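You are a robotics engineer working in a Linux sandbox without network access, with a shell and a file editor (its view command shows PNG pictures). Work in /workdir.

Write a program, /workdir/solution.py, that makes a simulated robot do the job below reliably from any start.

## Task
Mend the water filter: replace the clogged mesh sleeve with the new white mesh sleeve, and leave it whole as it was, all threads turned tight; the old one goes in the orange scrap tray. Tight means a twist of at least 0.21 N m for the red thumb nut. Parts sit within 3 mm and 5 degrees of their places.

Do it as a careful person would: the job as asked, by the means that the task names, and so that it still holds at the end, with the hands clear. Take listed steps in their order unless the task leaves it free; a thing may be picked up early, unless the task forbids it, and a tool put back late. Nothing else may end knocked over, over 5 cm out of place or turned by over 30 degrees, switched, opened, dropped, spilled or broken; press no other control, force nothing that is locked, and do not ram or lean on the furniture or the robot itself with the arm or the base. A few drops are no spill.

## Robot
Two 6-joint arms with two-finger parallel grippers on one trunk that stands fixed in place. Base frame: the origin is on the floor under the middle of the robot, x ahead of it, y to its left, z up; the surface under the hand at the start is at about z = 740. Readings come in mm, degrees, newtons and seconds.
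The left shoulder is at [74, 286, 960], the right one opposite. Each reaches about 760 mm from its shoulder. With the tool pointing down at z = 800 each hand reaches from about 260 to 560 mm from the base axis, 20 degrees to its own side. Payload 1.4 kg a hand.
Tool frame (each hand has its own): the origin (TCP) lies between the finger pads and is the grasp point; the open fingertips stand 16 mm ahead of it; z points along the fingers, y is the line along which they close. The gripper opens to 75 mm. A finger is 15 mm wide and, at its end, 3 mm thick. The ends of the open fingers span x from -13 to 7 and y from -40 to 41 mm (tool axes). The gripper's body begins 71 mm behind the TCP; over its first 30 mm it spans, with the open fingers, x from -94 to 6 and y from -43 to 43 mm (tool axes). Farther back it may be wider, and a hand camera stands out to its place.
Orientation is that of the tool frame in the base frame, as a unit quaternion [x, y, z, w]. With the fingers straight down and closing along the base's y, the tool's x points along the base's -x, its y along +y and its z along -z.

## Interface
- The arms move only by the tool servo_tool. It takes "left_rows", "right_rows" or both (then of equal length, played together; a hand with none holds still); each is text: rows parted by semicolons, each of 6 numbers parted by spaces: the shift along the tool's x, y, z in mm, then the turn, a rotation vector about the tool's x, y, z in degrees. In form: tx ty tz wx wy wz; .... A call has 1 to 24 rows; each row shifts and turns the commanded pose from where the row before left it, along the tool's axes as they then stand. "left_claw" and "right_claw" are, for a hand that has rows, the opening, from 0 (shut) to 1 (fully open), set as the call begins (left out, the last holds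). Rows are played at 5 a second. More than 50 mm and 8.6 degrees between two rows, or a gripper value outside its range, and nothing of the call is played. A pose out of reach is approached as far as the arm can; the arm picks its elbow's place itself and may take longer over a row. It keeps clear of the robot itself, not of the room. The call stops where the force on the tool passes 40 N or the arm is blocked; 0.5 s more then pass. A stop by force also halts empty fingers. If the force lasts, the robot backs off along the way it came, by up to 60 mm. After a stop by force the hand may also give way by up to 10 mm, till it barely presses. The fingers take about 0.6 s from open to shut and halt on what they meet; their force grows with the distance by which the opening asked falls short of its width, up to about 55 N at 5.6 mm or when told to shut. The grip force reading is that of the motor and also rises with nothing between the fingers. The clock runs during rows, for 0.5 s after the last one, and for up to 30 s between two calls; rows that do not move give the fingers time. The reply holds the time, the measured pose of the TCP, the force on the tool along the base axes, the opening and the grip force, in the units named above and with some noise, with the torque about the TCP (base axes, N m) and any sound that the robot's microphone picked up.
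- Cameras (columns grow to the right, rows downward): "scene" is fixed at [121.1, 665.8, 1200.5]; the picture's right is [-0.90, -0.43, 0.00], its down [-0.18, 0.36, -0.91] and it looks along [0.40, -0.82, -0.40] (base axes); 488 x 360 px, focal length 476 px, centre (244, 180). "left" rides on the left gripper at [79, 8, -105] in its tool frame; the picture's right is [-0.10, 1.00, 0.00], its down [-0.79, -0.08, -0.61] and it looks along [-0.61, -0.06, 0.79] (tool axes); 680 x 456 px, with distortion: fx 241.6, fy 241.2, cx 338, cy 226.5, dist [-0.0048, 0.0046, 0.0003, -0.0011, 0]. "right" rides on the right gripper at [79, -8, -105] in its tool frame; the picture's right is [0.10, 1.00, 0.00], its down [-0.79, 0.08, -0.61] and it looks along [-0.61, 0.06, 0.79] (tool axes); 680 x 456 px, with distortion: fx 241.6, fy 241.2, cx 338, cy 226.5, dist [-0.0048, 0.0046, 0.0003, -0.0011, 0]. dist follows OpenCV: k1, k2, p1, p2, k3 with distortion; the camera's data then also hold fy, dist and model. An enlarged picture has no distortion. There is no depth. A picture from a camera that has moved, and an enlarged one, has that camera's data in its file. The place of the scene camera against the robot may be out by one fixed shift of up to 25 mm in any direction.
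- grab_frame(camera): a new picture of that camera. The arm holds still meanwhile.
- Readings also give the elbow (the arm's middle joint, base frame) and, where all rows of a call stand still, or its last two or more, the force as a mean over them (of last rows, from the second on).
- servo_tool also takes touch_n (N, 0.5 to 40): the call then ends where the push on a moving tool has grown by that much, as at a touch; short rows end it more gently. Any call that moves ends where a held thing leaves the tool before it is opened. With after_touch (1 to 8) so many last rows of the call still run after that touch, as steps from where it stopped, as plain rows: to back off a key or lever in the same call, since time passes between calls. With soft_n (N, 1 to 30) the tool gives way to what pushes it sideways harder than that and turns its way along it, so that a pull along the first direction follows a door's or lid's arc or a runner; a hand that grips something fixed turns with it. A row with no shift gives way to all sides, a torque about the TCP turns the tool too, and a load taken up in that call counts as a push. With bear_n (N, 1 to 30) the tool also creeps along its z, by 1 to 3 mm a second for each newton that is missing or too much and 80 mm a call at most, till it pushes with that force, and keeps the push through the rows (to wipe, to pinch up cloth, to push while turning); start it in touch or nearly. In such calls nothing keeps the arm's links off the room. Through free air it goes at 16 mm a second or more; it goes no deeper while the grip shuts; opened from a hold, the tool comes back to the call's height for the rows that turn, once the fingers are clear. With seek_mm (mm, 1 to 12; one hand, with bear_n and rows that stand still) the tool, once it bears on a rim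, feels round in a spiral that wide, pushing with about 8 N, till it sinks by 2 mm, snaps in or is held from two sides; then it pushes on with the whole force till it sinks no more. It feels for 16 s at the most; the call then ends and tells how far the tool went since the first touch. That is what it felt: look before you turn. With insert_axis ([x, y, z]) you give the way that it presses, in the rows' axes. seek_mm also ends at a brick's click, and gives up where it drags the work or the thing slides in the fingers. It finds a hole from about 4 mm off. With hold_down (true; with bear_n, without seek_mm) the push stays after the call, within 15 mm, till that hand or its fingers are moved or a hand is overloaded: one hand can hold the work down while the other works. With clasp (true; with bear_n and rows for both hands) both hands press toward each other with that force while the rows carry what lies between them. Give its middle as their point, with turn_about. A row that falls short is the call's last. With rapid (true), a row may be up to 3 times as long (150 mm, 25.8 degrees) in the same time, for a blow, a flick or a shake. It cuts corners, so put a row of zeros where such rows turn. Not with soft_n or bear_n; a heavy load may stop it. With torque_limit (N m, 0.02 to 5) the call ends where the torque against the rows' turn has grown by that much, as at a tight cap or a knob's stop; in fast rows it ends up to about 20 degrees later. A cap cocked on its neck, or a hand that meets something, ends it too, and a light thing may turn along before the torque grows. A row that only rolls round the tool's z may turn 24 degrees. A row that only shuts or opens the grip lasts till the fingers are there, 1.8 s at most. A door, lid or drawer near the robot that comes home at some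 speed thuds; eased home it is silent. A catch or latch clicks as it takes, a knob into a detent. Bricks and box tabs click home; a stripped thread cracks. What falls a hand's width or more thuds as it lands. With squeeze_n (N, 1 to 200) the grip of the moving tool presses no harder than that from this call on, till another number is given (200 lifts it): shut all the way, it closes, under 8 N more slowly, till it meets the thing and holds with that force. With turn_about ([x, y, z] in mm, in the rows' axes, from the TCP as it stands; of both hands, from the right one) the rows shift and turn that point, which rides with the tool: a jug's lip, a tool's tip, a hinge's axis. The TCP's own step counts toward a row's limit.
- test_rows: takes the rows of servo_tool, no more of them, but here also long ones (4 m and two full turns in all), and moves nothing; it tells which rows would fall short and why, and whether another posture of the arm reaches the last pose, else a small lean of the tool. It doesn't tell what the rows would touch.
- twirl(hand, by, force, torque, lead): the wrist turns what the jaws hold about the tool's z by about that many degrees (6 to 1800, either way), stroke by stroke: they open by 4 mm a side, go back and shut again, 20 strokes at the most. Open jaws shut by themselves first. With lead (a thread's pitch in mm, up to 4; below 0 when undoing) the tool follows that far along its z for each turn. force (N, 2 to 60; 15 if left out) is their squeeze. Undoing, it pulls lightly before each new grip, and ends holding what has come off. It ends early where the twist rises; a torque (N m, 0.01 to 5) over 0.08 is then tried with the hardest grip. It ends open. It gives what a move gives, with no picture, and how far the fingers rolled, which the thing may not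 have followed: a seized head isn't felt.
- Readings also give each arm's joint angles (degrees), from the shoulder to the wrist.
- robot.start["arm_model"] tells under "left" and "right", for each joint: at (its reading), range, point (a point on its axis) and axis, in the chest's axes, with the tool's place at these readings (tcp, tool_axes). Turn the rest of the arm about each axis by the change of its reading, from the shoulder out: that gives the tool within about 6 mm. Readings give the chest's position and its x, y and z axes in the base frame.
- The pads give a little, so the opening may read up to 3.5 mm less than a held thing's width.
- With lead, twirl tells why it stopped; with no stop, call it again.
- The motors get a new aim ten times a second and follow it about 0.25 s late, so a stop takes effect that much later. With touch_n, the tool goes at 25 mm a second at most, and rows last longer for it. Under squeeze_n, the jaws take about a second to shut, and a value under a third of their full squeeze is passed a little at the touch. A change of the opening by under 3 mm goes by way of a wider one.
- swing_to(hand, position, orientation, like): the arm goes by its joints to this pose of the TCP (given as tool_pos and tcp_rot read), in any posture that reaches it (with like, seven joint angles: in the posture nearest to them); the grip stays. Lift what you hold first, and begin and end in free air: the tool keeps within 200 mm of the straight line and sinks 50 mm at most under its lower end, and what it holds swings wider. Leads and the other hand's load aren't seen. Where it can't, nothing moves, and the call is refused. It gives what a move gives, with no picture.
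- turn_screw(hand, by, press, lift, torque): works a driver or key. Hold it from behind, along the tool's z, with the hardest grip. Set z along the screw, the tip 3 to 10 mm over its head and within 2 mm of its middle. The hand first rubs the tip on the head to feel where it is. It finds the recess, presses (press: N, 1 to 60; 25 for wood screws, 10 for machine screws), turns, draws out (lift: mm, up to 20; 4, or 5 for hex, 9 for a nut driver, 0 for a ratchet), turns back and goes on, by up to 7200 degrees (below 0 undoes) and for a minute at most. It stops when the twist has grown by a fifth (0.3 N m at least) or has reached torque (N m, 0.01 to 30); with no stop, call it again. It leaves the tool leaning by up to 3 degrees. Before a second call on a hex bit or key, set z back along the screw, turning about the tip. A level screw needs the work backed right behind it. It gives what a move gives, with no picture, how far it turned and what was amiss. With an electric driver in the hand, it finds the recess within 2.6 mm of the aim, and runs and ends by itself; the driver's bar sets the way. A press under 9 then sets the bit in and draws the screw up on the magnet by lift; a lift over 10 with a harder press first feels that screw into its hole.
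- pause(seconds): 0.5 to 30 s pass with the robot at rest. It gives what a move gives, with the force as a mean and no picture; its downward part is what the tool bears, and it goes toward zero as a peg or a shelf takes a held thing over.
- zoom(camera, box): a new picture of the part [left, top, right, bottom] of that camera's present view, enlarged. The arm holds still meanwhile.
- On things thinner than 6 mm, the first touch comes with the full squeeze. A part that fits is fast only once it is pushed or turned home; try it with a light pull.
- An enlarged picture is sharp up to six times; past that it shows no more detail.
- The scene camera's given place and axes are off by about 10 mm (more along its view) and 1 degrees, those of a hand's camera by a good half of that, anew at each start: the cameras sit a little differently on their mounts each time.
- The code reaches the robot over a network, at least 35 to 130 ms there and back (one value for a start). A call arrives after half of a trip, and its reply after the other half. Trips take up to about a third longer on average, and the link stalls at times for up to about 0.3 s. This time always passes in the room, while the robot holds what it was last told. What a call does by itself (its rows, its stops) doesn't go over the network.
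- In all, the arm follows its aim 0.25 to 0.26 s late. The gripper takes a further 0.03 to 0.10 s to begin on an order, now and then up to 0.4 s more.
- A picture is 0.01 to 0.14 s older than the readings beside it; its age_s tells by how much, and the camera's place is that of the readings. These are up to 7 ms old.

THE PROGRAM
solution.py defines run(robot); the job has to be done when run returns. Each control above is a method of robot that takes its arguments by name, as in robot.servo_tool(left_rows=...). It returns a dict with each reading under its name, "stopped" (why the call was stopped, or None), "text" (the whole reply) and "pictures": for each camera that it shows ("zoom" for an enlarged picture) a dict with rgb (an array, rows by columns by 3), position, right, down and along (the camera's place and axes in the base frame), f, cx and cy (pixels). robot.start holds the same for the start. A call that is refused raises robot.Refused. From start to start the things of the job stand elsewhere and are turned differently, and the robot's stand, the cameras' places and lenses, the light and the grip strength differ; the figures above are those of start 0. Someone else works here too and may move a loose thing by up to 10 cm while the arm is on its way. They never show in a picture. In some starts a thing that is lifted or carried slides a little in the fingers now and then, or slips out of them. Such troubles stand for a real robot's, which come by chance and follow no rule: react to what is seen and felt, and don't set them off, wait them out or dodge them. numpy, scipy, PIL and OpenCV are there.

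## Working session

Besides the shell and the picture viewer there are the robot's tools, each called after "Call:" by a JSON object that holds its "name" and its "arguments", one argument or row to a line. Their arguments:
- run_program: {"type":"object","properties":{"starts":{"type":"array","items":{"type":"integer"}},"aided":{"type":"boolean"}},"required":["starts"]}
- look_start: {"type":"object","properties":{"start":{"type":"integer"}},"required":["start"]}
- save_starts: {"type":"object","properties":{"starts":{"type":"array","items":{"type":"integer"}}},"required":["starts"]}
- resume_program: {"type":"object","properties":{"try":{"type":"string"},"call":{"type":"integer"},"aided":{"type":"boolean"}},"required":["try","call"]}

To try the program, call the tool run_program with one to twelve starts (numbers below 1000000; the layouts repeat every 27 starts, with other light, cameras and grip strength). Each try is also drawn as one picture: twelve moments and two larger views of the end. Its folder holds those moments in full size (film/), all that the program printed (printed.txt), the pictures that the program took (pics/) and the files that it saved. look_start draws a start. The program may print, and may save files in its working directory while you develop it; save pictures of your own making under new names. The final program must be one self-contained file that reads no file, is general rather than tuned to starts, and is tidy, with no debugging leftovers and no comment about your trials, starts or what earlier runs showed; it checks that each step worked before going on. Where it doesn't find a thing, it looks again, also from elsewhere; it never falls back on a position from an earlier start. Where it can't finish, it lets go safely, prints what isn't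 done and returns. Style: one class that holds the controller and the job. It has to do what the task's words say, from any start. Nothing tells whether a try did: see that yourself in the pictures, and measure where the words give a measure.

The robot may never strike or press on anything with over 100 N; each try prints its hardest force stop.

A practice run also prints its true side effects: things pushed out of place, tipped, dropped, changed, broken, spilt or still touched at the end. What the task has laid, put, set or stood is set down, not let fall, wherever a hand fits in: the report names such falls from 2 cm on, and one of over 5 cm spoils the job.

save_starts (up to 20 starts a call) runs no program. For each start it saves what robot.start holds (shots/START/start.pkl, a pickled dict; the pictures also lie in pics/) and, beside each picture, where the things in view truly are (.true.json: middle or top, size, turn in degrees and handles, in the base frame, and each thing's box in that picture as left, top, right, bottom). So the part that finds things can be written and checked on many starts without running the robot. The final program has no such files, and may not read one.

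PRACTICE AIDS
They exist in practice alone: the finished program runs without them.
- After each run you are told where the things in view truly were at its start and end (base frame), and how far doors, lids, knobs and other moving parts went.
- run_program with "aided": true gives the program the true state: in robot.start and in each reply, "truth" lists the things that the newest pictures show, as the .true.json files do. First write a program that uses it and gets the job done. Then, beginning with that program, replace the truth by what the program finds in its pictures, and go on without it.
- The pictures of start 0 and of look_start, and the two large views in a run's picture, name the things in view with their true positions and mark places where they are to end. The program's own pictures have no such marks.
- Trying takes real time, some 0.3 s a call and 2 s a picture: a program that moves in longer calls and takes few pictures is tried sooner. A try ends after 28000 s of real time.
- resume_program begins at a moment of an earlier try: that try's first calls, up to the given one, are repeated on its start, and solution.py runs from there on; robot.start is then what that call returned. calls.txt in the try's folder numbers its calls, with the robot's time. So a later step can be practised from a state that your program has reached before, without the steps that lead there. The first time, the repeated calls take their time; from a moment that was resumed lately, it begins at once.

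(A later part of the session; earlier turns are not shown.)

```bash
cd /workdir; sed -n 264,620p src/e_job.py
```

```text
        return max(plans, key=lambda plan: plan.merit, default=None)

    def steep_merit(self, arm, thing, T, yaw, tilt):
        """The merit of a hold for which the hand may lean far, and so needs bare table under its low side."""
        points = hand_points(0)
        points = apply(grasp_pose(thing, T, yaw, tilt), points[points[:, 2] < -60])
        cells = np.clip(points[points[:, 2] < TABLE + 45, :2], AREA[0], AREA[1] - 1).astype(int) - AREA[0]
        return self.merit(arm, thing, T, yaw, tilt) if self.bare[tuple(cells.T)].all() else -1.0

    def righting_plan(self, thing):
        """How to hold a part that has tipped over, so that a change of the hand's tilt turns it towards upright."""
        plans, tilts = [], np.linspace(-STEEP, STEEP, 9)
        for T, arm, side, tilt in product(alike(thing, self.place_of(thing)), self.arms.values(), (1, -1), tilts):
            for turn in range(0, 360, 20) if lean_of(T) > 180 - TIPPED else [0]:
                yaw = np.arctan2(T[1, 2], T[0, 2]) / DEG + turn + 90 * (1 + side)
                merit = self.steep_merit(arm, thing, T, yaw, side * tilt)
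                if merit > 0:
                    cost = abs(tilt - lean_of(T) / 2) / 8
                    plans.append(Bag(merit=merit - cost, arm=arm, tilt=side * tilt, yaws=[yaw], T=T))
        plan = max(plans, key=lambda plan: plan.merit, default=None)
        if plan:
            thing.rest, thing.T = None, plan.T
        return plan

    def table_depth(self):
        """How far each cell of the work area lies inside the bare table before the filter and beside it."""
        bare = self.bare.copy()
        bare[int(self.filter[0, 3] + 140 - AREA[0, 0]):] = False
        depth = cv2.distanceTransform(np.pad(bare, 1).astype(np.uint8), cv2.DIST_L2, 5)[1:-1, 1:-1]
        patches = cv2.connectedComponents((depth > 5).astype(np.uint8))[1]
        return depth * (patches == np.bincount(patches[patches > 0], minlength=1).argmax())

    def free_places(self, thing, near=None):
        """Bare places on the table for a part, the nearest to this point first."""
        near = self.place_of(thing)[:2, 3] - [110, 0] if near is None else near
        depth, bodies, places = self.table_depth(), self.bodies([thing.name]), []
        bodies += [(t.solids, t.reserved) for t in self.things.values()
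                   if t is not thing and t.untouched and t.reserved is not None]
        for spot in np.argwhere(depth[::15, ::15] > thing.width / 2 + 10) * 15 + AREA[0]:
            for yaw in [0] if thing.round else range(-60, 91, 30):
                T = upright((*spot, TABLE), yaw_of(self.filter) + yaw)
                foot = apply(T, thing.skin * [1, 1, 0] + [0, 0, 3])
                cells = np.clip(foot[:, :2] - AREA[0], 0, np.array(depth.shape) - 1).astype(int)
                gap = depth[tuple(cells.T)].min() + 15
                if gap > 25 and (gap := min(gap, distance_to(bodies, foot))) > 25:
                    behind = max(spot[0] - self.filter[0, 3], 0)
                    places.append((np.linalg.norm(spot - near) + abs(yaw) + 2 * behind - 4 * min(gap, 55), T))
        return [T for _, T in sorted(places, key=lambda place: place[0])[:400]]

    def reachable(self, arm, thing, hand, places, least):
        """The places, and yaws, at which the arm has this merit when it holds a part with the tool at the pose hand."""
        for T in places:
            yaws = None if thing.round else yaw_of(T @ hand) + np.array([180, 0])
            merit, yaw = self.best_yaw(arm, thing, T, tilt_of(hand), yaws)
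            if merit > least:
                yield T, yaw

    def standing_poses(self, thing, places, suits):
        """The poses in which a held part can be stood upright at those of the places that suit."""
        for least in (1.3, 0.5) if thing.grasp[2, 2] < 0 else ():
            for T, yaw in self.reachable(thing.arm, thing, inv(thing.grasp), places, least):
                if suits(T):
                    yield self.turned_to(thing, T[:3, 3], yaw)

    def leaning_poses(self, thing, places):
        """The poses nearest to upright in which a part held askew can be left, and be taken again to turn it on."""
        tilt = np.clip(np.arctan2(-thing.grasp[0, 2], -thing.grasp[2, 2]) / DEG, -STEEP, STEEP)
        for least, place, yaw in product((1.0, 0.3), places[::3], range(-180, 180, 15)):
            T = grounded(thing, grasp_pose(thing, place, yaw, tilt) @ thing.grasp)
            if all(self.steep_merit(thing.arm, thing, T, yaw, side * tilt) > least for side in (1, -1)):
                yield T

    def reserve_place(self, thing):
        """Keeps a place free for a bulky part, so that the parts before it don't take up the room."""
        seat, places = self.place_of(thing), self.free_places(thing)
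        for least, tilt, arm in product((1.6, 0.6), TILTS, self.arms.values()):
            plan = self.plan(thing, [seat], [arm], [tilt])
            if plan and plan.merit > least - 0.5:
                hand = inv(seat) @ grasp_pose(thing, seat, plan.yaws[0], tilt)
                for T, yaw in self.reachable(arm, thing, hand, places, least):
                    thing.reserved = upright(T[:3, 3], yaw - plan.yaws[0] + yaw_of(seat))
                    return

    # ------------------------------------------------------------ carrying

    def held(self, arm):
        return next((t for t in self.things.values() if t.arm is arm), None)

    def holds(self, arm, thing):
        return -4.5 < arm.opening - thing.width < 2.5

    def route(self, arm, goal, opening):
        """The joint angles between which to swing towards the goal, above all that stands on the table."""
        thing = self.held(arm)
        load = apply(thing.grasp, thing.skin) if thing else np.array([[0.0, 0, 17]])
        wanted = 40 if thing else 20
        start, ends, routes = self.tool(arm, arm.want), [arm.want, self.solve(arm, goal)], []
        for height in np.arange(min(start[2, 3], goal[2, 3]), TABLE + 300, 10) if ends[1] is not None else ():
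            higher = [self.solve(arm, raised(T, max(height - T[2, 3], 0)), q) for T, q in zip((start, goal), ends)]
            ends = [q if self.room(arm, q) > -2 else lower for q, lower in zip(higher, ends)]
            way = np.linspace(*ends, 30)
            lowest = min(apply(self.tool(arm, q), load)[:, 2].min() for q in way) - TABLE
            gap = min(self.clearance(arm, q, opening, [thing and thing.name], load) for q in way)
            if gap > 4 and lowest > 28:
                routes.append(((min(gap, lowest - 20, wanted), min(lowest, 85)), ends))
            if gap > wanted and lowest > 85:
                break
        if not routes:
            raise RuntimeError("there is no clear way for the %s arm" % arm.hand)
        return max(routes, key=lambda route: np.round(route[0]).tolist())[1]

    def pass_over(self, arm, goal, **options):
        """Goes up and over to above the goal."""
        self.make_room(arm)
        start, end = self.route(arm, goal, max(arm.opening, options.get("opening", 0)))
        if self.tool(arm, start)[2, 3] > self.tool(arm, arm.want)[2, 3] + 1:
            self.glide(arm, self.tool(arm, start), 25, rest=0)
        self.swing(arm, end, **options)
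        self.anchor(arm)

    def travel(self, arm, goal, **options):
        self.pass_over(arm, goal, **options)
        if self.tool(arm, arm.want)[2, 3] > goal[2, 3] + 1:
            self.glide(arm, goal, 25)

    def descend(self, arm, goal, pace):
        """Goes down to the goal; an arm that is held up comes back, and shuns that posture from then on."""
        above, q = self.tool(arm, arm.want), self.reach(arm, goal, arm.want)
        if not self.glide(arm, goal, pace) or self.tool(arm)[2, 3] > goal[2, 3] + 8:
            arm.barred.append(q)
            self.glide(arm, above, pace)
            raise RuntimeError("the %s hand is held up on its way down" % arm.hand)

    def make_room(self, arm):
        """Parks the other arm out of this one's way."""
        arm.parked = False
        for other in self.arms.values():
            if other is not arm and not other.parked:
                self.park(other)

    def rise(self, arm, ways):
        """Lifts the hand by the first of these ways that is within its reach."""
        tool = self.tool(arm, arm.want)
        for way in ways:
            if way > 0 and self.room(arm, self.solve(arm, raised(tool, way), arm.want)) > -4:
                self.lift(arm, way, 20)
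                return

    def park(self, arm):
        self.rise(arm, TABLE + np.array([200, 170, 140]) - self.tool(arm, arm.want)[2, 3])
        self.swing(arm, self.reach(arm, hand_pose((270, HANDS[arm.hand] * 400, TABLE + 250), 0, 15)), rest=0)
        arm.parked = True

    def take(self, arm, thing):
        thing.grasp = inv(self.tool(arm)) @ self.place_of(thing)
        thing.arm, thing.rest, thing.T, thing.untouched, thing.handled = arm, None, None, False, True

    def pick(self, thing, plan):
        """Takes a part and lifts it clear."""
        arm, planned = plan.arm, self.place_of(thing)
        clear = apply(planned, thing.skin)[:, 2].max() - grasp_point(thing, planned)[2] - thing.depth + 22

        def hold(height):
            if lean_of(inv(planned) @ self.place_of(thing)) > TIPPED:
                raise RuntimeError("the %s lies otherwise than it seemed" % thing.name)
            return raised(grasp_pose(thing, self.place_of(thing), plan.yaws[0], plan.tilt), height)

        self.travel(arm, hold(clear + 25), opening=min(thing.width + 24, FULL_OPENING))
        self.sight(arm, thing)
        for _ in range(3):
            aimed = hold(clear)
            self.aim(arm, aimed, tolerance=1.5)
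            self.sight(arm, thing)
            if np.linalg.norm((hold(clear) - aimed)[:2, 3]) < 2:
                break
        self.descend(arm, hold(0), 8)
        # Joints that still lean into their friction would sink as the fingers meet the part.
        self.send(arm, [arm.want + SAG] * 4, 0)
        seated = thing.rest is not None
        self.take(arm, thing)
        if not self.holds(arm, thing):
            raise InterruptedError(thing.name)
        grasp = thing.grasp
        self.lift(arm, 15 + thing.gates[0] * seated, 6)
        self.measure_grasp(thing)
        if not seated and thing.grasp[2, 3] > grasp[2, 3] + 5:
            self.touch_down(thing, bottom_of(thing, self.place_of(thing)) - floor_under(thing, planned))
            raise RuntimeError("the %s slides in the fingers" % thing.name)
        if seated and thing.name == "strainer" and self.drags_sleeve(thing):
            self.settle(thing)
            raise RuntimeError("the sleeve comes up with the strainer")

    def drags_sleeve(self, thing):
        """Tells whether the sleeve has come up with a part that was lifted out of it."""
        sleeve = self.things["new sleeve" if self.things["old sleeve"].rest is None else "old sleeve"]
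        place, height = self.place_of(sleeve), self.height_of(thing)
        fit = self.fit_thing(thing.arm, sleeve, [place, raised(place, height)], 3, 2)
        return fit.share > SURE and fit.place[2, 3] > place[2, 3] + height / 2

    def lower(self, arm, way, beyond=7.0):
        """Lowers the hand by this way and somewhat beyond; tells how far above the way's end it was stopped."""
        end = self.tool(arm)[2, 3] - way
        self.lift(arm, -way - beyond, 4)
        return self.tool(arm)[2, 3] - end

    def ease_off(self, arm, height):
        """Takes the push off what the hand was lowered onto, and ends this far above where it was stopped."""
        self.lift(arm, self.tool(arm)[2, 3] - self.tool(arm, arm.want)[2, 3] + height)

    def let_go(self, thing):
        arm = thing.arm
        self.ease_off(arm, -2)
        place = self.place_of(thing)
        thing.fallen, thing.arm = lean_of(place) > TIPPED, None
        thing.T = place if thing.fallen else upright(place[:3, 3], yaw_of(place))
        self.grip(arm, min(thing.width + 16, FULL_OPENING))
        self.lift(arm, 45)

    def touch_down(self, thing, way):
        """Lowers a held part by this way, and on in short steps until it stands on something; lets go of it there."""
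        while self.lower(thing.arm, way) < -4 and bottom_of(thing, self.place_of(thing)) > TABLE - 12:
            way = 0
        self.let_go(thing)

    def settle(self, thing):
        """Lowers a held part onto its seat and lets go of it there."""
        self.lower(thing.arm, self.height_of(thing))
        self.let_go(thing)
        thing.rest, thing.T = inv(self.filter) @ thing.T, None

    def turned_to(self, thing, position, yaw):
        """The upright pose of a held part at this place, with the hand facing along yaw."""
        return upright(position, yaw - 180 - yaw_of(inv(thing.grasp)))

    def carry(self, thing, T):
        """Takes a held part to above this place."""
        self.pass_over(thing.arm, T @ inv(thing.grasp))
        self.measure_grasp(thing)

    def set_down(self, thing, T):
        """Stands a held part at this place, above which it is, and checks that it stands."""
        arm = thing.arm
        self.descend(arm, raised(T, 8) @ inv(thing.grasp), 12)
        self.touch_down(thing, self.place_of(thing)[2, 3] - T[2, 3])
        self.sight(arm, thing)

    def put_aside(self, thing, near=None, suits=lambda T: True):
        """Stands a held part at a free place that suits what is to follow."""
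        for last in (False, False, True):
            places = self.free_places(thing, near)
            found = next(chain(self.standing_poses(thing, places, suits), self.leaning_poses(thing, places)), None)
            if found is None:
                raise RuntimeError("there is no free place for the " + thing.name)
            self.carry(thing, raised(found, 78))
            if last or not self.review(thing.arm):
                return self.set_down(thing, found)

    def clear_around(self, thing):
        """Takes away the parts that stand too close to a fallen one for the fingers to get around it."""
        def shift(other):
            self.fetch(other)
            self.put_aside(other)
            return True

        outside = apply(self.place_of(thing), thing.skin)
        for other in self.things.values():
            if other.name not in ("tray", "old sleeve") and other.T is not None and lean_of(other.T) < TIPPED:
                if distance_to([(other.solids, other.T)], outside) < 25:
                    self.persist(shift, other)

    def fetch(self, thing, target=None, arms=None, tilts=TILTS):
        """Takes a part into a hand that also reaches the target, if need be by another place; gives the plan."""
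        def direct(T):
            return self.plan(thing, [T] if target is None else [T, target], arms, tilts)

        for _ in range(6):
            if thing.arm:
                self.put_aside(thing, np.array([310, 0]), direct)
            if lean_of(self.place_of(thing)) > TIPPED:
                if self.righting_plan(thing) is None:
                    self.clear_around(thing)
                plan, first = None, self.righting_plan(thing)
            else:
                plan = direct(self.place_of(thing))
                first = plan or self.plan(thing, [self.place_of(thing)], None, (*TILTS, -STEEP), 90)
            if first is None:
                break
            self.pick(thing, first)
            if plan:
                return plan
        raise RuntimeError("the %s is out of the hands' reach" % thing.name)

    # ------------------------------------------------------------ fitting parts

    def seat_of(self, thing):
        """Where a part belongs; the strainer has to go some way towards where its sleeve stands."""
        below = self.things["new sleeve"]
        if thing.name == "strainer" and below.rest is not None:
            return self.filter @ pose(np.append(0.6 * apply(below.rest, (0, 0, below.top))[:2], thing.seat[2, 3]))
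        return self.filter @ thing.seat

    def line_up(self, thing, height, yaw, shift):
        """Brings a held part to this height over its seat, until the camera shows the two in line."""
        arm = thing.arm
        points = [(0, 0, 0)] if thing.round else [(0, y, 0) for y in STUDS]
        for turn in range(4):
            self.measure_grasp(thing)
            if lean_of(self.place_of(thing)) > 12:
                self.lift(arm, max(thing.gates[0] + 22 - self.height_of(thing), 5), 6)
                raise RuntimeError("the %s has swung in the fingers" % thing.name)
            self.sight_filter(arm, apply(thing.seat, (0, 0, height)))
            seat = self.seat_of(thing)
            if thing.round:
                seat = self.turned_to(thing, seat[:3, 3], yaw)
            elif abs(wrap(yaw_of(seat) - yaw_of(self.place_of(thing)))) > 90:
                seat = seat @ pose(turn=(0, 0, 180))
            goal = pose((*shift, height)) @ seat
            miss = apply(goal, points) - apply(self.place_of(thing), points)
            if turn and np.linalg.norm(miss[:, :2], axis=1).max() < 1.0 + 0.2 * turn and abs(miss[0, 2]) < 3:
                break
            self.aim(arm, goal @ inv(thing.grasp), apply(thing.grasp, points), 0.9)

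    def height_of(self, thing):
        return self.place_of(thing)[2, 3] - self.seat_of(thing)[2, 3]

    def wiggle(self, arm):
        """Circles a little while the hand bears down, for a part to find its way in."""
        middle, shares = self.tool(arm, arm.want), np.linspace(0, 1, 23)[1:]
        circles = 3 * np.sin(np.pi * shares) ** 2 * np.exp(5j * np.pi * shares)
        self.follow(arm, [self.reach(arm, pose((c.real, c.imag, 0)) @ middle, arm.want) for c in circles])

    def insert(self, thing, yaw):
        """Carries a part over its seat and lowers it through what it has to pass; tells whether that worked."""
        arm, seat = thing.arm, self.turned_to(thing, self.seat_of(thing)[:3, 3], yaw)
        self.pass_over(arm, raised(seat, thing.gates[0] + 22) @ inv(thing.grasp))
        for gate in thing.gates:
            for shift in FEELERS:
                self.line_up(thing, gate + 5, yaw, shift)
                self.lower(arm, self.height_of(thing) - gate, 10)
                if self.height_of(thing) > gate - 4.5:
                    self.wiggle(arm)
                if self.height_of(thing) < gate - 4.5:
                    break
                self.ease_off(arm, 10)
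            else:
                self.lift(arm, thing.gates[0] + 22 - self.height_of(thing), 6)
                return False
        return True

    def sits(self, arm, thing):
        """Tells whether the camera shows a part at its right place on the filter."""
        self.measure_rest(arm, thing)
        off = apply(thing.rest, (0, 0, thing.top)) - apply(thing.seat, (0, 0, thing.top))
        centred = np.linalg.norm(off[:2]) < thing.play
        # Each further try keeps less of a margin to what is allowed.
        thing.play = min(thing.play + 0.25, 2.9)
        return centred and -5 < off[2] < 2.5 and lean_of(thing.rest) < 4
```

```bash
cd /workdir; sed -n 620,930p src/e_job.py
```

```text
        return centred and -5 < off[2] < 2.5 and lean_of(thing.rest) < 4

    def fit_in(self, thing):
        """Puts a part onto its seat; tells whether the camera then shows it there."""
        plan = self.fetch(thing, self.seat_of(thing))
        if not self.insert(thing, plan.yaws[1]):
            return False
        self.settle(thing)
        return self.sits(plan.arm, thing)

    # ------------------------------------------------------------ the nuts

    def stroke_range(self, arm, nut, tilt):
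        """The widest run of yaws over which the arm can turn a nut on its stud."""
        stud, best, run = self.seat_of(nut), [0], []
        towards = stud[:2, 3] - arm.points[0, :2]
        for yaw in np.arctan2(towards[1], towards[0]) / DEG + np.arange(-120, 121, 5):
            tool = grasp_pose(nut, stud, yaw, tilt)
            run = run + [yaw] if all(self.room(arm, self.solve(arm, raised(tool, z))) > 3 for z in (0, 25)) else []
            best = max(best, run, key=len)
        return best[0], best[-1]

    def nut_plan(self, nut):
        """The arm and lean that turn this nut best, the yaws between which they can, and the yaw to come from."""
        stud, plans = self.seat_of(nut), []
        for arm in self.arms.values():
            for tilt in NUT_TILTS:
                low, high = self.stroke_range(arm, nut, tilt)
                merit = min(high - low, 200) - 3 * tilt - np.linalg.norm(stud[:2, 3] - arm.points[0, :2]) / 10
                if high - low >= 70:
                    plans.append(Bag(merit=merit, nut=nut, arm=arm, tilt=tilt, low=low, high=high))
        if not plans:
            raise RuntimeError("the %s is out of the hands' reach" % nut.name)
        plan = max(plans, key=lambda plan: plan.merit)
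        plan.front = max(np.linspace(plan.low + 50, plan.high - 10, 12), key=lambda yaw: -abs(yaw) / 30 + min(
            self.room(plan.arm, self.solve(plan.arm, self.nut_pose(plan, 70, yaw))), 8))
        return plan

    def nut_pose(self, plan, height, yaw):
        """The tool's pose around a nut that is this far above its seat."""
        return grasp_pose(plan.nut, raised(self.seat_of(plan.nut), height), yaw, plan.tilt)

    def stroke(self, plan, height, yaws, climb, opening, pace=20, **options):
        """Sets the fingers and turns the hand about the nut between two yaws, rising by climb; gives the last yaw."""
        count = int(abs(yaws[1] - yaws[0]) / pace) + 2
        even = np.arange(1, count + 1) / count
        path = [plan.arm.want]
        for share in (even + np.sin(even * np.pi / 2) ** 2) / 2:
            tool = self.nut_pose(plan, height + share * climb, yaws[0] + share * (yaws[1] - yaws[0]))
            path.append(self.reach(plan.arm, tool, path[-1]))
        if self.follow(plan.arm, path, rest=0, opening=opening, rapid=True, **options):
            return yaws[1]
        return np.mean(yaws) + wrap(yaw_of(self.tool(plan.arm)) + 180 - np.mean(yaws))

    def come_to_nut(self, plan):
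        """Sets the open fingers around a nut on its stud."""
        arm, height = plan.arm, self.height_of(plan.nut)
        self.travel(arm, self.nut_pose(plan, height + 55, plan.front), opening=plan.nut.width + 8)
        self.sight(arm, plan.nut)
        self.aim(arm, self.nut_pose(plan, height + 18, plan.front), tolerance=1.5)
        self.sight(arm, plan.nut)
        self.glide(arm, self.nut_pose(plan, height, plan.front), 6)

    def unscrew(self, nut):
        """Turns a nut stroke by stroke until a light pull lifts it off its stud."""
        plan = self.nut_plan(nut)
        arm, yaw, height = plan.arm, plan.front, self.height_of(nut)
        self.come_to_nut(plan)
        nut.untouched = False
        for count in range(60):
            # A nut that has left its thread can jam on the stud.
            care = dict(torque_limit=0.4) if height > THREAD - 2 else {}
            now = self.stroke(plan, height, (yaw, plan.high), PITCH * (plan.high - yaw) / 360, 0, **care)
            height += PITCH * (now - yaw) / 360
            if not self.holds(arm, nut) or height > THREAD + 5:
                break
            if height > THREAD - 2:
                before = self.tool(arm)[2, 3]
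                self.lift(arm, 13, rest=0)
                if not self.holds(arm, nut):
                    break
                if self.tool(arm)[2, 3] > before + 3.5:
                    nut.rest = raised(nut.seat, height + self.tool(arm)[2, 3] - before)
                    self.take(arm, nut)
                    self.lift(arm, 14, 8)
                    self.glide(arm, self.nut_pose(plan, 45, plan.front))
                    self.measure_grasp(nut)
                    return
                self.glide(arm, self.nut_pose(plan, height, now), rest=0)
            yaw = self.stroke(plan, height, (now, plan.low), 0, nut.width + 8)
            if count % 3 == 2 or arm.adrift:
                self.anchor(arm)
        raise InterruptedError(nut.name)

    def tighten(self, plan, height):
        """Turns a nut on in small steps, feeling the twist; tells by how much, and whether it became tight."""
        arm, twists = plan.arm, []
        self.grip(arm, 0)
        for turned in range(4, int(min(plan.front - plan.low, 60)) + 1, 4):
            self.follow(arm, [self.reach(arm, self.nut_pose(plan, height, plan.front - turned), arm.want)], rest=0)
            twists.append(arm.moment[2])
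            if len(twists) > 1 and min(twists[-2:]) > TIGHT or len(twists) > 5 and max(twists) < 0.2:
                break
        return turned, np.mean(twists[-3:]) > 0.8 * TIGHT and self.holds(arm, plan.nut)

    def screw_on(self, nut):
        """Sets a nut on its stud, runs it down and tightens it; tells whether it then sits there."""
        plan = self.nut_plan(nut)
        arm, yaw, loose, tight = plan.arm, plan.front, nut.width + 8, False
        if nut.rest is None:
            self.fetch(nut, None, [arm], [plan.tilt])
            if not self.insert(nut, yaw):
                return False
            self.lower(arm, self.height_of(nut) - THREAD, 4)
            nut.arm, nut.rest = None, raised(nut.seat, THREAD)
        else:
            self.come_to_nut(plan)
        left = self.height_of(nut)
        for count in range(60):
            climb = PITCH * (plan.low - yaw) / 360
            now = self.stroke(plan, max(left, 0) - 1.5 * (count < 2), (yaw, plan.low), climb, 0,
                              20 if left + climb > 0.5 else 8, torque_limit=0.2)
            if not self.holds(arm, nut) or left < -4:
                break
            left -= PITCH * (yaw - now) / 360
            if now != plan.low or arm.moment[2] > 0.25:
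                self.stroke(plan, max(left, 0), (now, plan.front), 0, loose)
                self.anchor(arm)
                turned, tight = self.tighten(plan, max(left, 0))
                now, left = plan.front - turned, left - PITCH * turned / 360
                if tight:
                    break
            self.stroke(plan, max(left, 0), (now, plan.high), 0, loose)
            if count % 3 == 2 or arm.adrift:
                self.anchor(arm)
            yaw = plan.high
        self.stroke(plan, max(left, 0), (now, plan.front), 0, loose + 4)
        self.lift(arm, 40)
        nut.rest = raised(nut.seat, max(left, 0))
        if self.sits(arm, nut):
            return tight
        if tight:
            self.unscrew(nut)
        return False

    # ------------------------------------------------------------ the job

    def get_bearings(self, arm):
        """Calibrates the arm on its fingers and on the filter, and looks over the table."""
        side = HANDS[arm.hand]
        self.make_room(arm)
        for x, y, yaw in ((250, 170, 0), (270, 120, -50), (260, 220, 40)):
            self.swing(arm, self.vantage(arm, (x, side * y, TABLE + 210), side * yaw), opening=30)
            seen = self.sight_fingers(arm)
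            self.grip(arm, FULL_OPENING)
            if self.sight_fingers(arm) and seen:
                break
        if not arm.sightings:
            raise RuntimeError("the %s camera does not show its fingers" % arm.hand)
        for x, y, yaw in ((390, 40, -20), (330, -20, -50), (420, 90, 20), (400, -20, -70), (320, 100, 0)):
            q = self.vantage(arm, (x, side * y, TABLE + 210), side * yaw)
            fit = q is not None and self.swing(arm, q) and self.spot_filter(arm, self.look(arm))
            if fit:
                break
        else:
            raise RuntimeError("the filter was not found")
        if self.filter is None:
            self.filter = upright(np.append(fit.place[:2, 3], TABLE), yaw_of(fit.place))
        self.learn(arm, fit, self.filter)
        for x, y, z, yaw in ((0, 50, 175, 50), (10, 50, 160, -80), (-40, 70, 150, -20)):
            q = self.vantage(arm, apply(self.filter, (x, side * y, z)), side * yaw, 12)
            if q is not None:
                self.swing(arm, q, opening=FULL_OPENING)
                fit = self.fit_filter(arm, self.filter, 15)
                if fit.share > SURE:
                    self.learn(arm, fit, self.filter)
        for x, y, yaw in ((380, 60, 0), (270, 130, 0)):
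            self.swing(arm, self.vantage(arm, (x, side * y, TABLE + 235), side * yaw))
            view = self.look(arm)
            self.bare |= bare_table(view)
            for name in ("new sleeve", "tray"):
                if self.things[name].T is None:
                    self.spot(arm, self.things[name], view)

    def on_filter(self, thing):
        return thing.rest is not None or thing.T is not None and floor_under(thing, thing.T) > TABLE

    def take_off(self, thing):
        """Takes a part off the filter and stands it on the table."""
        if thing.rest is not None and "nut" in thing.name:
            self.unscrew(thing)
        elif self.on_filter(thing):
            self.fetch(thing, thing.reserved)
        if thing.arm:
            self.put_aside(thing)
        return True

    def in_tray(self, thing):
        tray = self.things["tray"]
        middle = thing.T is not None and apply(inv(tray.T) @ thing.T, (0, 0, thing.top / 2))
        return thing.T is not None and (np.abs(middle[:2]) < TRAY["solids"][0].high[:2] - 15).all()

    def scrap(self, thing):
        """Stands a part in the tray; tells whether it is there."""
        tray = self.things["tray"]
        if self.in_tray(thing):
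            return True
        arm = self.fetch(thing, tray.T).arm
        for _ in range(4):
            floor = raised(tray.T, 4)
            merit, yaw = self.best_yaw(arm, thing, floor, tilt_of(inv(thing.grasp)))
            if merit < 0:
                break
            T = self.turned_to(thing, floor[:3, 3], yaw)
            self.carry(thing, raised(T, 55))
            if not self.spot(arm, tray, self.survey(arm)):
                tray.last_seen = T[:2, 3]
                self.search(tray)
            elif np.linalg.norm((tray.T - T)[:2, 3]) < 15:
                self.set_down(thing, T)
                break
        return self.in_tray(thing)

    def back_off(self):
        """Opens an empty hand that is still down at its work, and takes it up."""
        for arm in self.arms.values():
            if not arm.parked and not self.held(arm) and self.tool(arm)[2, 3] < TABLE + 150:
                self.grip(arm, min(arm.opening + 16, FULL_OPENING))
                self.rise(arm, (40, 30, 20, 10))
            if arm.adrift:
                self.anchor(arm)

    def forget(self, thing):
        """Gives up what was known of a part's place."""
        place = self.place_of(thing)
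        thing.last_seen = thing.last_seen if place is None else place[:2, 3]
        thing.fallen |= thing.arm is not None
        thing.arm = thing.rest = thing.T = None
        thing.untouched = False

    def persist(self, action, thing):
        """Tries a step until it has worked, finding again whatever goes missing on the way."""
        trouble, missing = "the %s would not go where it belongs" % thing.name, None
        for attempt in range(7):
            try:
                if attempt:
                    self.back_off()
                if missing == "filter":
                    self.search_filter()
                missing = None
                if self.place_of(thing) is None:
                    self.search(thing)
                if action(thing):
                    return
            except InterruptedError as error:
                missing = str(error)
                print("The %s is not where it should be; looking for it." % missing)
                if missing == thing.name:
                    self.forget(thing)
            except (RuntimeError, self.robot.Refused) as error:
                trouble = str(error)
                if attempt > 1 and self.place_of(thing) is None:
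                    break
                if attempt % 2 and thing.T is not None:
                    self.forget(thing)
        raise RuntimeError(trouble)

    def withdraw(self):
        """Stands down what a hand still holds, and takes both hands away."""
        for arm in self.arms.values():
            for way_out in (self.put_aside, lambda thing: self.touch_down(thing, 0), self.forget):
                with suppress(RuntimeError, InterruptedError):
                    if self.held(arm):
                        way_out(self.held(arm))
        self.back_off()
        for arm in self.arms.values():
            if not arm.parked:
                self.park(arm)

    def mend(self):
        steps = [("take off", self.take_off, name) for name in ("right nut", "left nut", "cover", "strainer")]
        steps += [("scrap", self.scrap, "old sleeve")]
        steps += [("put in", self.fit_in, name) for name in ("new sleeve", "strainer", "cover")]
        steps += [("tighten", self.screw_on, name) for name in ("left nut", "right nut")]
        undone = ["%s the %s" % (verb, name) for verb, _, name in steps]
        try:
            for arm in self.arms.values():
                self.get_bearings(arm)
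            for name in ("new sleeve", "tray"):
                if self.things[name].T is None:
                    self.search(self.things[name])
            self.reserve_place(self.things["cover"])
            for verb, action, name in steps:
                try:
                    self.persist(action, self.things[name])
                    undone.remove("%s the %s" % (verb, name))
                except RuntimeError:
                    # Once the old sleeve is out, the filter can be put together wherever that has got to.
                    if verb != "scrap" or self.on_filter(self.things[name]):
                        raise
                    self.withdraw()
        except Exception as error:
            print("Stopped: %s." % error)
        print("Not done: %s." % ", ".join(undone) if undone else "The filter is mended.")
        with suppress(RuntimeError, self.robot.Refused):
            self.withdraw()


def run(robot):
    Job(robot).mend()
```

```bash
cd /workdir; cat src/c_model.py; cat dev/t6.py; cat dev/harness.py | head -120; cat dev/sol_tip2.py
```

```text
# ---------------------------------------------------------------- the robot

JOINTS = [0, 1, 3, 4, 5, 6]  # the joints that move, of the seven that are read
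CHEST = np.array([0.0, 0.0, 960.0])
PIVOT = pose((400, 0, TABLE))  # the middle of the work area
AREA = np.array([[150, -420], [660, 420]])
FULL_OPENING = 75.0

# For each joint: how far friction keeps it behind its order, how far it sags, and the play in its gear.
LAG = np.array([0.2, 0.95, 0.65, 0.7, 0.45, 0.35])
SAG = np.array([0.0, 0.0, -0.28, 0.25, 0.0, 0.0])
BACKLASH = np.array([-0.13, 0.0, 0.0, 0.0, 0.0, -0.07])

# How far an arm's stand, joint readings and camera mount may be off, and how much a sighting strays besides.
DOUBT = np.array([15, 15, 3, 0.3, 0.3, 3] + [1.5, 1.5, 1.5, 4, 4, 4] + [6, 6, 6, 0.7, 0.7, 0.7])
STRAY = np.diag(np.square([0.3, 0.3, 0.3, 0.1, 0.1, 0.1]))

# The hand in the tool's frame: its outline as its camera sees it, and a finger's (z, back, thickness).
FINGER = np.array([[6.57, 14.74, -30], [6.45, 7.55, -12.69], [5.6, 3.01, 15.5], [5.6, 0.16, 15.7],
                   [-7.7, -0.33, 12.23], [-39.85, 1.37, -25]])
FINGER_ROOT = np.array([[-90, 0, -70], [7, 0, -70], [7, 36, -70], [7, 30, -48]])
GRIPPER = np.array([[7, -60, -62], [7, 60, -62], [-94, 60, -62], [-94, -60, -62]])
FINGER_SLICES = [(15, -8, 3), (0, -18, 6), (-13, -30, 8), (-30, -45, 14), (-48, -68, 28)]
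SLAB = [block("black", (-110, -430, 810), (168, 430, 895))]  # what the arms stand on

TILTS = (15, 25, 3, 35, -10, -25)
STEEP = 37  # the hand's greatest tilt, for what has tipped over or stands close to the robot
NUT_TILTS = (15, 22, 29, 35)
OUTLOOKS = [(x, y) for x in (250, 350, 450) for y in (-230, -70, 70, 230)]
FEELERS = [(0, 0), (0, 0), (-1.3, 0), (1.3, 0), (0, 1.3), (0, -1.3)]  # aims for a part that won't go in
SURE = 0.55  # the share of its edges that a thing has to show
TIPPED = 14  # the lean from which a part no longer counts as standing
COCKED = (25, 45, 70)  # leans at which a falling part may be caught on the filter


# ---------------------------------------------------------------- the filter and its parts

# Tints against the steel of the table.
COLOURS = {"steel": (0, 0, 0), "black": (-1, 0, 0), "red": (-0.3, 1.4, 0.7), "brass": (-0.3, 0.25, 1),
           "blue": (-0.5, -0.6, -1.2), "white": (0.6, 0, 0), "mesh": (-0.3, 0, 0), "grime": (-0.7, 0.2, 0.4),
           "tan": (-0.2, 0.25, 0.6), "orange": (0, 0.55, 0.85)}

STUDS = (-70.0, 70.0)
PITCH = 1.25
THREAD = 7.6  # how far above its seat a nut leaves its thread
TIGHT = 0.42  # N m: the twist asked for, and a margin for the wrist's friction

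BODY = [block("steel", (-54.3, -93.4, 0), (54.3, 93.4, 12)), tube("brass", 35.9, 12, 54.7, bore=26.1, edges="tbsi")]
BODY += [block("brass", (x, -14, 18), (x + 36, 14, 46), edges=False) for x in (-62, 26)]
BODY += [tube("brass", 11.85, 12, 54.6, at=(0, y)) for y in STUDS]
BODY += [tube("steel", 4, 54.6, 82, at=(0, y), edges="s") for y in STUDS]
BODY_MARKS = [mark("brass", 55, 31, [42])] + [mark("brass", 55, 8, [18], y) for y in STUDS]


def sleeve(colour, rim, mesh, edges):
    solids = [tube(rim, 22.9, 62, 72, bore=18.9, edges="tsi"), tube(mesh, 22, 10, 62, bore=19.5, edges=edges),
              tube(rim, 22.9, 0.8, 10, bore=18.9, edges="bs")]
    return dict(solids=solids, marks=[mark(colour, 72, 21, [15, 26])],
                width=45.8, top=72, grip=62, depth=2, gates=[39], play=2.2, leans=[90])


# A part is held at the height grip, that far (depth) ahead of the TCP. On its way down to its seat
# it has to pass something narrow at each of the heights in gates. It may end off centre by play.
# After a fall it may come to rest at one of the leans.
OLD_SLEEVE = sleeve("tan", "tan", "grime", "bs")
NEW_SLEEVE = sleeve("white", "steel", "mesh", "tb")
COVER = dict(solids=[tube("black", 29.3, 0.7, 53.2), block("black", (-13.85, -84.8, 0.7), (13.85, 84.8, 9))],
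             marks=[mark("black", 53, 22, [36])] + [mark("black", 9, 9, [19], y) for y in STUDS],
             width=58.8, top=53, grip=34, depth=2, gates=[47, 27], play=2.5, leans=[90])
NUT = dict(solids=[tube("red", 14.77, 6.7, 17.6, bore=3.9, edges="tbsi"), tube("red", 8.8, 0.3, 6.7, edges="")],
           marks=[mark("red", 18, 8, [21])],
           width=29.3, top=18, grip=13, depth=9, gates=[18], play=2.5, leans=[28, 52, 90, 140, 180])
STRAINER = dict(solids=[tube("blue", 22.24, 30.2, 43.6, bore=13.9, edges="tbsi"),
                        tube("blue", 17.6, 3.5, 30.2, bore=14, edges=""), tube("blue", 15.5, 0, 3.5, edges="")],
                marks=[mark("blue", 43.6, 18, [28])],
                width=44.5, top=44, grip=39, depth=12, gates=[30], play=2.2, leans=[81, 180])
TRAY = dict(solids=[block("orange", (-60, -75, 0), (60, 75, 4))]
            + [block("orange", (x, -75, 0), (x + 4, 75, 30)) for x in (-60, 56)]
            + [block("orange", (-60, y, 0), (60, y + 4, 30)) for y in (-75, 71)])

# Each thing's kind, and its seat in the filter's frame.
PARTS = {"right nut": (NUT, (0, STUDS[0], 64)), "left nut": (NUT, (0, STUDS[1], 64)),
         "cover": (COVER, (0, 0, 55)), "strainer": (STRAINER, (0, 0, 58)),
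         "old sleeve": (OLD_SLEEVE, (0, 0, 16)), "new sleeve": (NEW_SLEEVE, (0, 0, 16)),
         "tray": (TRAY, (0, 0, 0))}
from harness import *
import glob
def state(run,name):
    j=Dev.__new__(Dev);vars(j).update(pickle.load(open('/workdir/runs/%s/mark_%s.pkl'%(run,name),'rb'))[1])
    for n,t in j.things.items():
        new=make_thing(n,*PARTS[n])
        for k,v in vars(new).items():
            if k in('solids','skin','marks','leans') or not hasattr(t,k): setattr(t,k,v)
    return j
if __name__=='__main__':
  for s in(0,2,12,20,3,10,7,26):
    j=state('017_start%d'%s,'cal');print(s,j.filter[:3,3],j.things['new sleeve'].T[:3,3],j.things['tray'].T[:3,3])
    for n in('right nut','left nut'):
        t=j.things[n];(low,high),a=j.nut_plan(t);print('  ',n,a.hand,round(low),round(high),[round(j.room(a,j.solve(a,raised(j.grasp_pose(t,j.place_of(t),low,15),z)))) for z in(0,25,55,70,90)],[round(j.room(a,j.solve(a,raised(j.grasp_pose(t,j.place_of(t),(low+high)/2,15),z)))) for z in(0,25,55,70,90,130)])
  print(a.limits)
import pickle, sys, os, time, numpy as np, cv2
import job
from job import *
np.set_printoptions(linewidth=200,suppress=True,precision=2)
class Proxy:
    def __init__(s,r,n=0): s.r=r;s.n=n;s.start=r.start;s.Refused=r.Refused;s.truth=r.start.get('truth');s.log=[];s.last=r.start
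    def __getattr__(s,name):
        f=getattr(s.r,name)
        def call(**kw):
            s.n+=1;out=f(**kw)
            if name in('zoom','grab_frame'): s.truth=out.get('truth')
            if 'left_tool_pos' in out: s.last=out
            s.log.append((s.n,name,kw,{k:v for k,v in out.items() if k!='pictures'}))
            if out.get('stopped') and 'torque' not in out['stopped']: print('  #%d STOPPED'%s.n,out['stopped'][:110].replace('; the commanded pose is now the measured one',''))
            for l in out.get('text','').split('\n'):
                if any(w in l for w in('sound','heard','thud','click','crack')): print('  #%d'%s.n,l)
            return out
        return call
    def things(s,*names):
        t=s.truth
        if isinstance(t,dict): t=t.get('things',[])
        return [(x['name'],x.get('centre'),x.get('yaw'),x.get('tilt')) for x in t or [] if not names or any(n in x['name'] for n in names)]
PX=[None]
def draw(view,fit):
    im=view.rgb.copy()
    if hasattr(view,'hidden'):
        c,_=cv2.findContours(view.hidden,cv2.RETR_LIST,cv2.CHAIN_APPROX_SIMPLE);cv2.drawContours(im,c,-1,(90,90,200),1)
    if hasattr(fit,'edges'):
        for u,g,sg in zip(fit.edges.pixels,fit.good,fit.edges.signed):
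            cv2.circle(im,tuple((u*16).astype(int)),16,((0,255,0) if sg else (0,255,255)) if g else (255,0,255),-1,cv2.LINE_AA,4)
    cv2.putText(im,'%.2f'%fit.share,(5,450),0,.6,(255,255,0),2)
    return im
_fit=job.fit_edges;CNT={}
def fit_logged(view,*a,**k):
    fit=_fit(view,*a,**k)
    if fit.share>0 and len(a[0](fit.T).points)>3:
        fit.edges=a[0](fit.T);d,st=match_edges(view,fit.edges,3);fit.good=(np.abs(d)<max(1.5,.35*view.f/fit.T[2,3]))&(st>.04)
    if PX[0] is not None and fit.score>1.1 and CNT.get(getattr(view,'n',0),0)<4:
        n=getattr(view,'n',PX[0].n);CNT[n]=CNT.get(n,0)+1
        cv2.imwrite('fit_%03d_%d.jpg'%(n,CNT[n]),draw(view,fit)[...,::-1])
    return fit
job.fit_edges=fit_edges=fit_logged
class Dev(Job):
    def look(s,arm,*a,**k):
        v=Job.look(s,arm,*a,**k);v.n=s.robot.n
        pickle.dump(dict(hand=arm.hand,f=v.f,centre=v.centre,opening=v.opening,camera=v.camera,q=arm.q,sense=arm.sense,errors=arm.errors,mount=true_mount(arm,arm.errors),filter=s.filter,truth=s.robot.truth),open('view_%03d.pkl'%v.n,'wb'));cv2.imwrite('view_%03d.png'%v.n,v.rgb[...,::-1])
        return v
    def fit_thing(s,arm,t,*a,**k):
        s.fitting=t.name;return Job.fit_thing(s,arm,t,*a,**k)
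    def fit_body(s,view,solids,T,sigma,slack,others=()):
        f=Job.fit_body(s,view,solids,T,sigma,slack,others)
        name=getattr(s,'fitting',None) if solids[0] is not BODY[0] else 'filter'
        held=name!='filter' and s.things[name].arm is not None
        with open('fits.txt','a') as o: print(getattr(view,'n',0),name+'*'*held,'%.2f'%f.share,'lean %.1f'%lean_of(f.place),'d',(f.place[:3,3]-T[:3,3]).round(1),'at',f.place[:3,3].round(1),'yaw %.1f'%yaw_of(f.place),file=o)
        return f
    def pick(s,t,plan):
        print('#%d pick'%s.robot.n,t.name,plan.arm.hand,'%.2f'%plan.merit,plan.tilt,np.round(plan.yaws),s.place_of(t)[:3,3].round(),file=open('marks.txt','a'));Job.pick(s,t,plan)
    def nut_plan(s,nut):
        p=Job.nut_plan(s,nut);print('#%d'%s.robot.n,nut.name,p.arm.hand,p.tilt,round(p.low),round(p.high),round(p.front),file=open('marks.txt','a'));return p
    def tighten(s,plan,h):
        n=s.robot.n;out=Job.tighten(s,plan,h)
        print('#%d twists at %.2f'%(n,h),np.array([l[3][plan.arm.hand+'_moment'][2] for l in s.robot.log if l[0]>n+1])[-3:],out[1],file=open('marks.txt','a'));return out
    def sits(s,arm,t):
        ok=Job.sits(s,arm,t);print('#%d'%s.robot.n,t.name,'sits',ok,apply(t.rest,(0,0,t.top))-apply(t.seat,(0,0,t.top)),'lean %.1f yaw %.1f'%(lean_of(t.rest),yaw_of(t.rest)),file=open('marks.txt','a') if ok else sys.stdout);return ok
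    def ease_off(s,arm,h):
        if h>0: print('#%d blocked'%s.robot.n,s.held(arm).name,'%.1f'%s.height_of(s.held(arm)))
        Job.ease_off(s,arm,h)
    def wiggle(s,arm):
        t=s.held(arm);h=s.height_of(t);Job.wiggle(s,arm);print('#%d wiggle'%s.robot.n,t.name,'%.1f %.1f'%(h,s.height_of(t)))
    def review(s,arm):
        b={n:t.T[:2,3].copy() for n,t in s.things.items() if t.T is not None};n=s.robot.n
        out=Job.review(s,arm)
        if s.robot.n-n>1: print('#%d review %d calls'%(n,s.robot.n-n),[(k,b[k].round(),s.things[k].T[:2,3].round()) for k in b if np.abs(b[k]-s.things[k].T[:2,3]).max()>.1],file=sys.stdout if out else open('marks.txt','a'))
        return out
    def aim(s,arm,goal,points=((0,0,0),),tolerance=1.0,rise=10.):
        n=s.robot.n;Job.aim(s,arm,goal,points,tolerance,rise);miss=apply(goal,points)-apply(s.tool(arm),points)
        print(n,s.robot.n-n,tolerance,'%.2f %.2f'%(np.linalg.norm(miss[:,:2],axis=1).max(),miss[:,2].mean()),file=open('aims.txt','a'))
    def forget(s,t):
        s.mark('lost');Job.forget(s,t)
    def persist(s,action,t):
        s.k=getattr(s,'k',-1)+1
        if s.k==0: s.mark('cal')
        s.mark('s%d'%s.k)
        def logged(t):
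            try: return action(t)
            except (RuntimeError,s.robot.Refused) as e: print('#%d ERROR'%s.robot.n,e);raise
            except InterruptedError: raise
            except Exception:
                import traceback;traceback.print_exc(file=sys.stdout);raise
        Job.persist(s,logged,t)
    def measure_grasp(s,t):
        g=t.grasp;Job.measure_grasp(s,t);d=apply(t.grasp,(0,0,t.grip))-apply(g,(0,0,t.grip));a=np.arccos(min(t.grasp[:3,2]@g[:3,2],1))/DEG
        if np.linalg.norm(d)>3.5 or a>4: print('#%d SLID'%s.robot.n,t.name,d,'%.1f'%a)
    def mark(s,name):
        if name=='lost': name+=str(s.robot.n)
        print('MARK',name,s.robot.n,'t',s.robot.last['time'],file=open('marks.txt','a'))
        pickle.dump((s.robot.n,{k:v for k,v in vars(s).items() if k!='robot'}),open('mark_%s.pkl'%name,'wb'))
    def show(s,arm,tag=''):
        T=s.tool(arm);off=unstep(inv(forward(arm,arm.want))@forward(arm,arm.q));W=s.tool(arm,arm.want)
        print('#%d'%s.robot.n,tag,arm.hand,'tcp',T[:3,3],'off',T[:3,3]-W[:3,3],off[3:],'lag',arm.order-arm.q,'F',arm.force,'M',arm.moment,'op',arm.opening,s.robot.last[arm.hand+'_finger_force'])
def begin(robot,cls=Dev,resume=None):
    p=PX[0]=Proxy(robot)
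    if resume is None: return cls(p)
    p.n,state=pickle.load(open('/workdir/runs/%s/mark_%s.pkl'%resume,'rb'))
    j=cls.__new__(cls);vars(j).update(state);j.robot=p
    old=j.things;j.things={n:make_thing(n,*part) for n,part in PARTS.items()}
    for n,o in old.items():
        t=j.things[n]
        if hasattr(o,'rest'):
            for k in vars(o):
                if k in('rest','T','arm','grasp','untouched','fallen','handled','reserved','last_seen') or not hasattr(t,k): setattr(t,k,getattr(o,k))
        elif o.seat is None: t.rest=None;t.untouched=False;t.T=o.T;t.arm=o.arm;t.grasp=o.grasp
    return j
def finish(j): pickle.dump(j.robot.log,open('log.pkl','wb'))
def load_view(run,n):
    import glob
    d=pickle.load(open('/workdir/runs/%s/view_%03d.pkl'%(run,n),'rb'));v=Bag(**d)
    v.rgb=cv2.imread('/workdir/runs/%s/view_%03d.png'%(run,n))[...,::-1].copy()
    v.smooth=cv2.GaussianBlur(v.rgb.astype('f'),(0,0),.7);v.size=np.array(v.rgb.shape[1::-1]);v.hidden=finger_mask(v,inv(v.mount));v.n=n
    return v
import sys,traceback,os; sys.path.insert(0,'/workdir/dev')
from sol_tip import *
class Tip2(Tip):
    """Practice only: lets parts go over the filter, to exercise the recovery."""
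    def maybe(s,t,when):
        if (t.name,when) in s.over:
            off=s.over.pop((t.name,when));arm=t.arm;a=s.rng.uniform(90,270)*DEG
            if off: s.glide(arm,pose((off*np.cos(a),off*np.sin(a),0))@s.tool(arm,arm.want),10)
            s.say('DROP',when,t.name,s.pose_text(t,s.place_of(t)))
            s.robot.servo_tool(**{arm.hand+'_rows':'0 0 0 0 0 0;0 0 0 0 0 0;0 0 0 0 0 0',arm.hand+'_claw':min((t.width+12)/75,1)})
            s.grip(arm,0)
    def line_up(s,t,*a): s.maybe(t,'in');Tip.line_up(s,t,*a)
    def carry(s,t,T): s.maybe(t,'out');Tip.carry(s,t,T)
    def spot_seated(s,arm,t):
        ok=Tip.spot_seated(s,arm,t)
        if ok: s.say('  seated',t.name,unstep(inv(t.seat)@t.rest).round(1))
        return ok
    def note(s,*a):
        if s.robot.n>760 and not getattr(s,'ending',0): s.say('too long');raise Enough
        return Dev.note(s,*a)
    def persist(s,action,t): Dev.persist(s,action,t)
def run(robot):
    j=begin(robot,Tip2);n=int(os.getcwd().split('start')[-1]);j.rng=np.random.default_rng(n)
    j.todo={'strainer':[(50,50)]} if n%3==2 else {}
    j.over=[{('new sleeve','in'):0,('left nut','in'):0,('right nut','in'):4},
            {('strainer','in'):3,('cover','in'):3},
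            {('right nut','in'):14},
            {('old sleeve','out'):0,('new sleeve','in'):20},
            {('cover','out'):0,('strainer','out'):15,('left nut','out'):25},
            {('right nut','out'):0,('cover','in'):15}][n%6]
    try: j.mend()
    except Enough: j.ending=1;j.mark('done');j.withdraw()
    except Exception: traceback.print_exc(file=sys.stdout)
    finally: finish(j)
```

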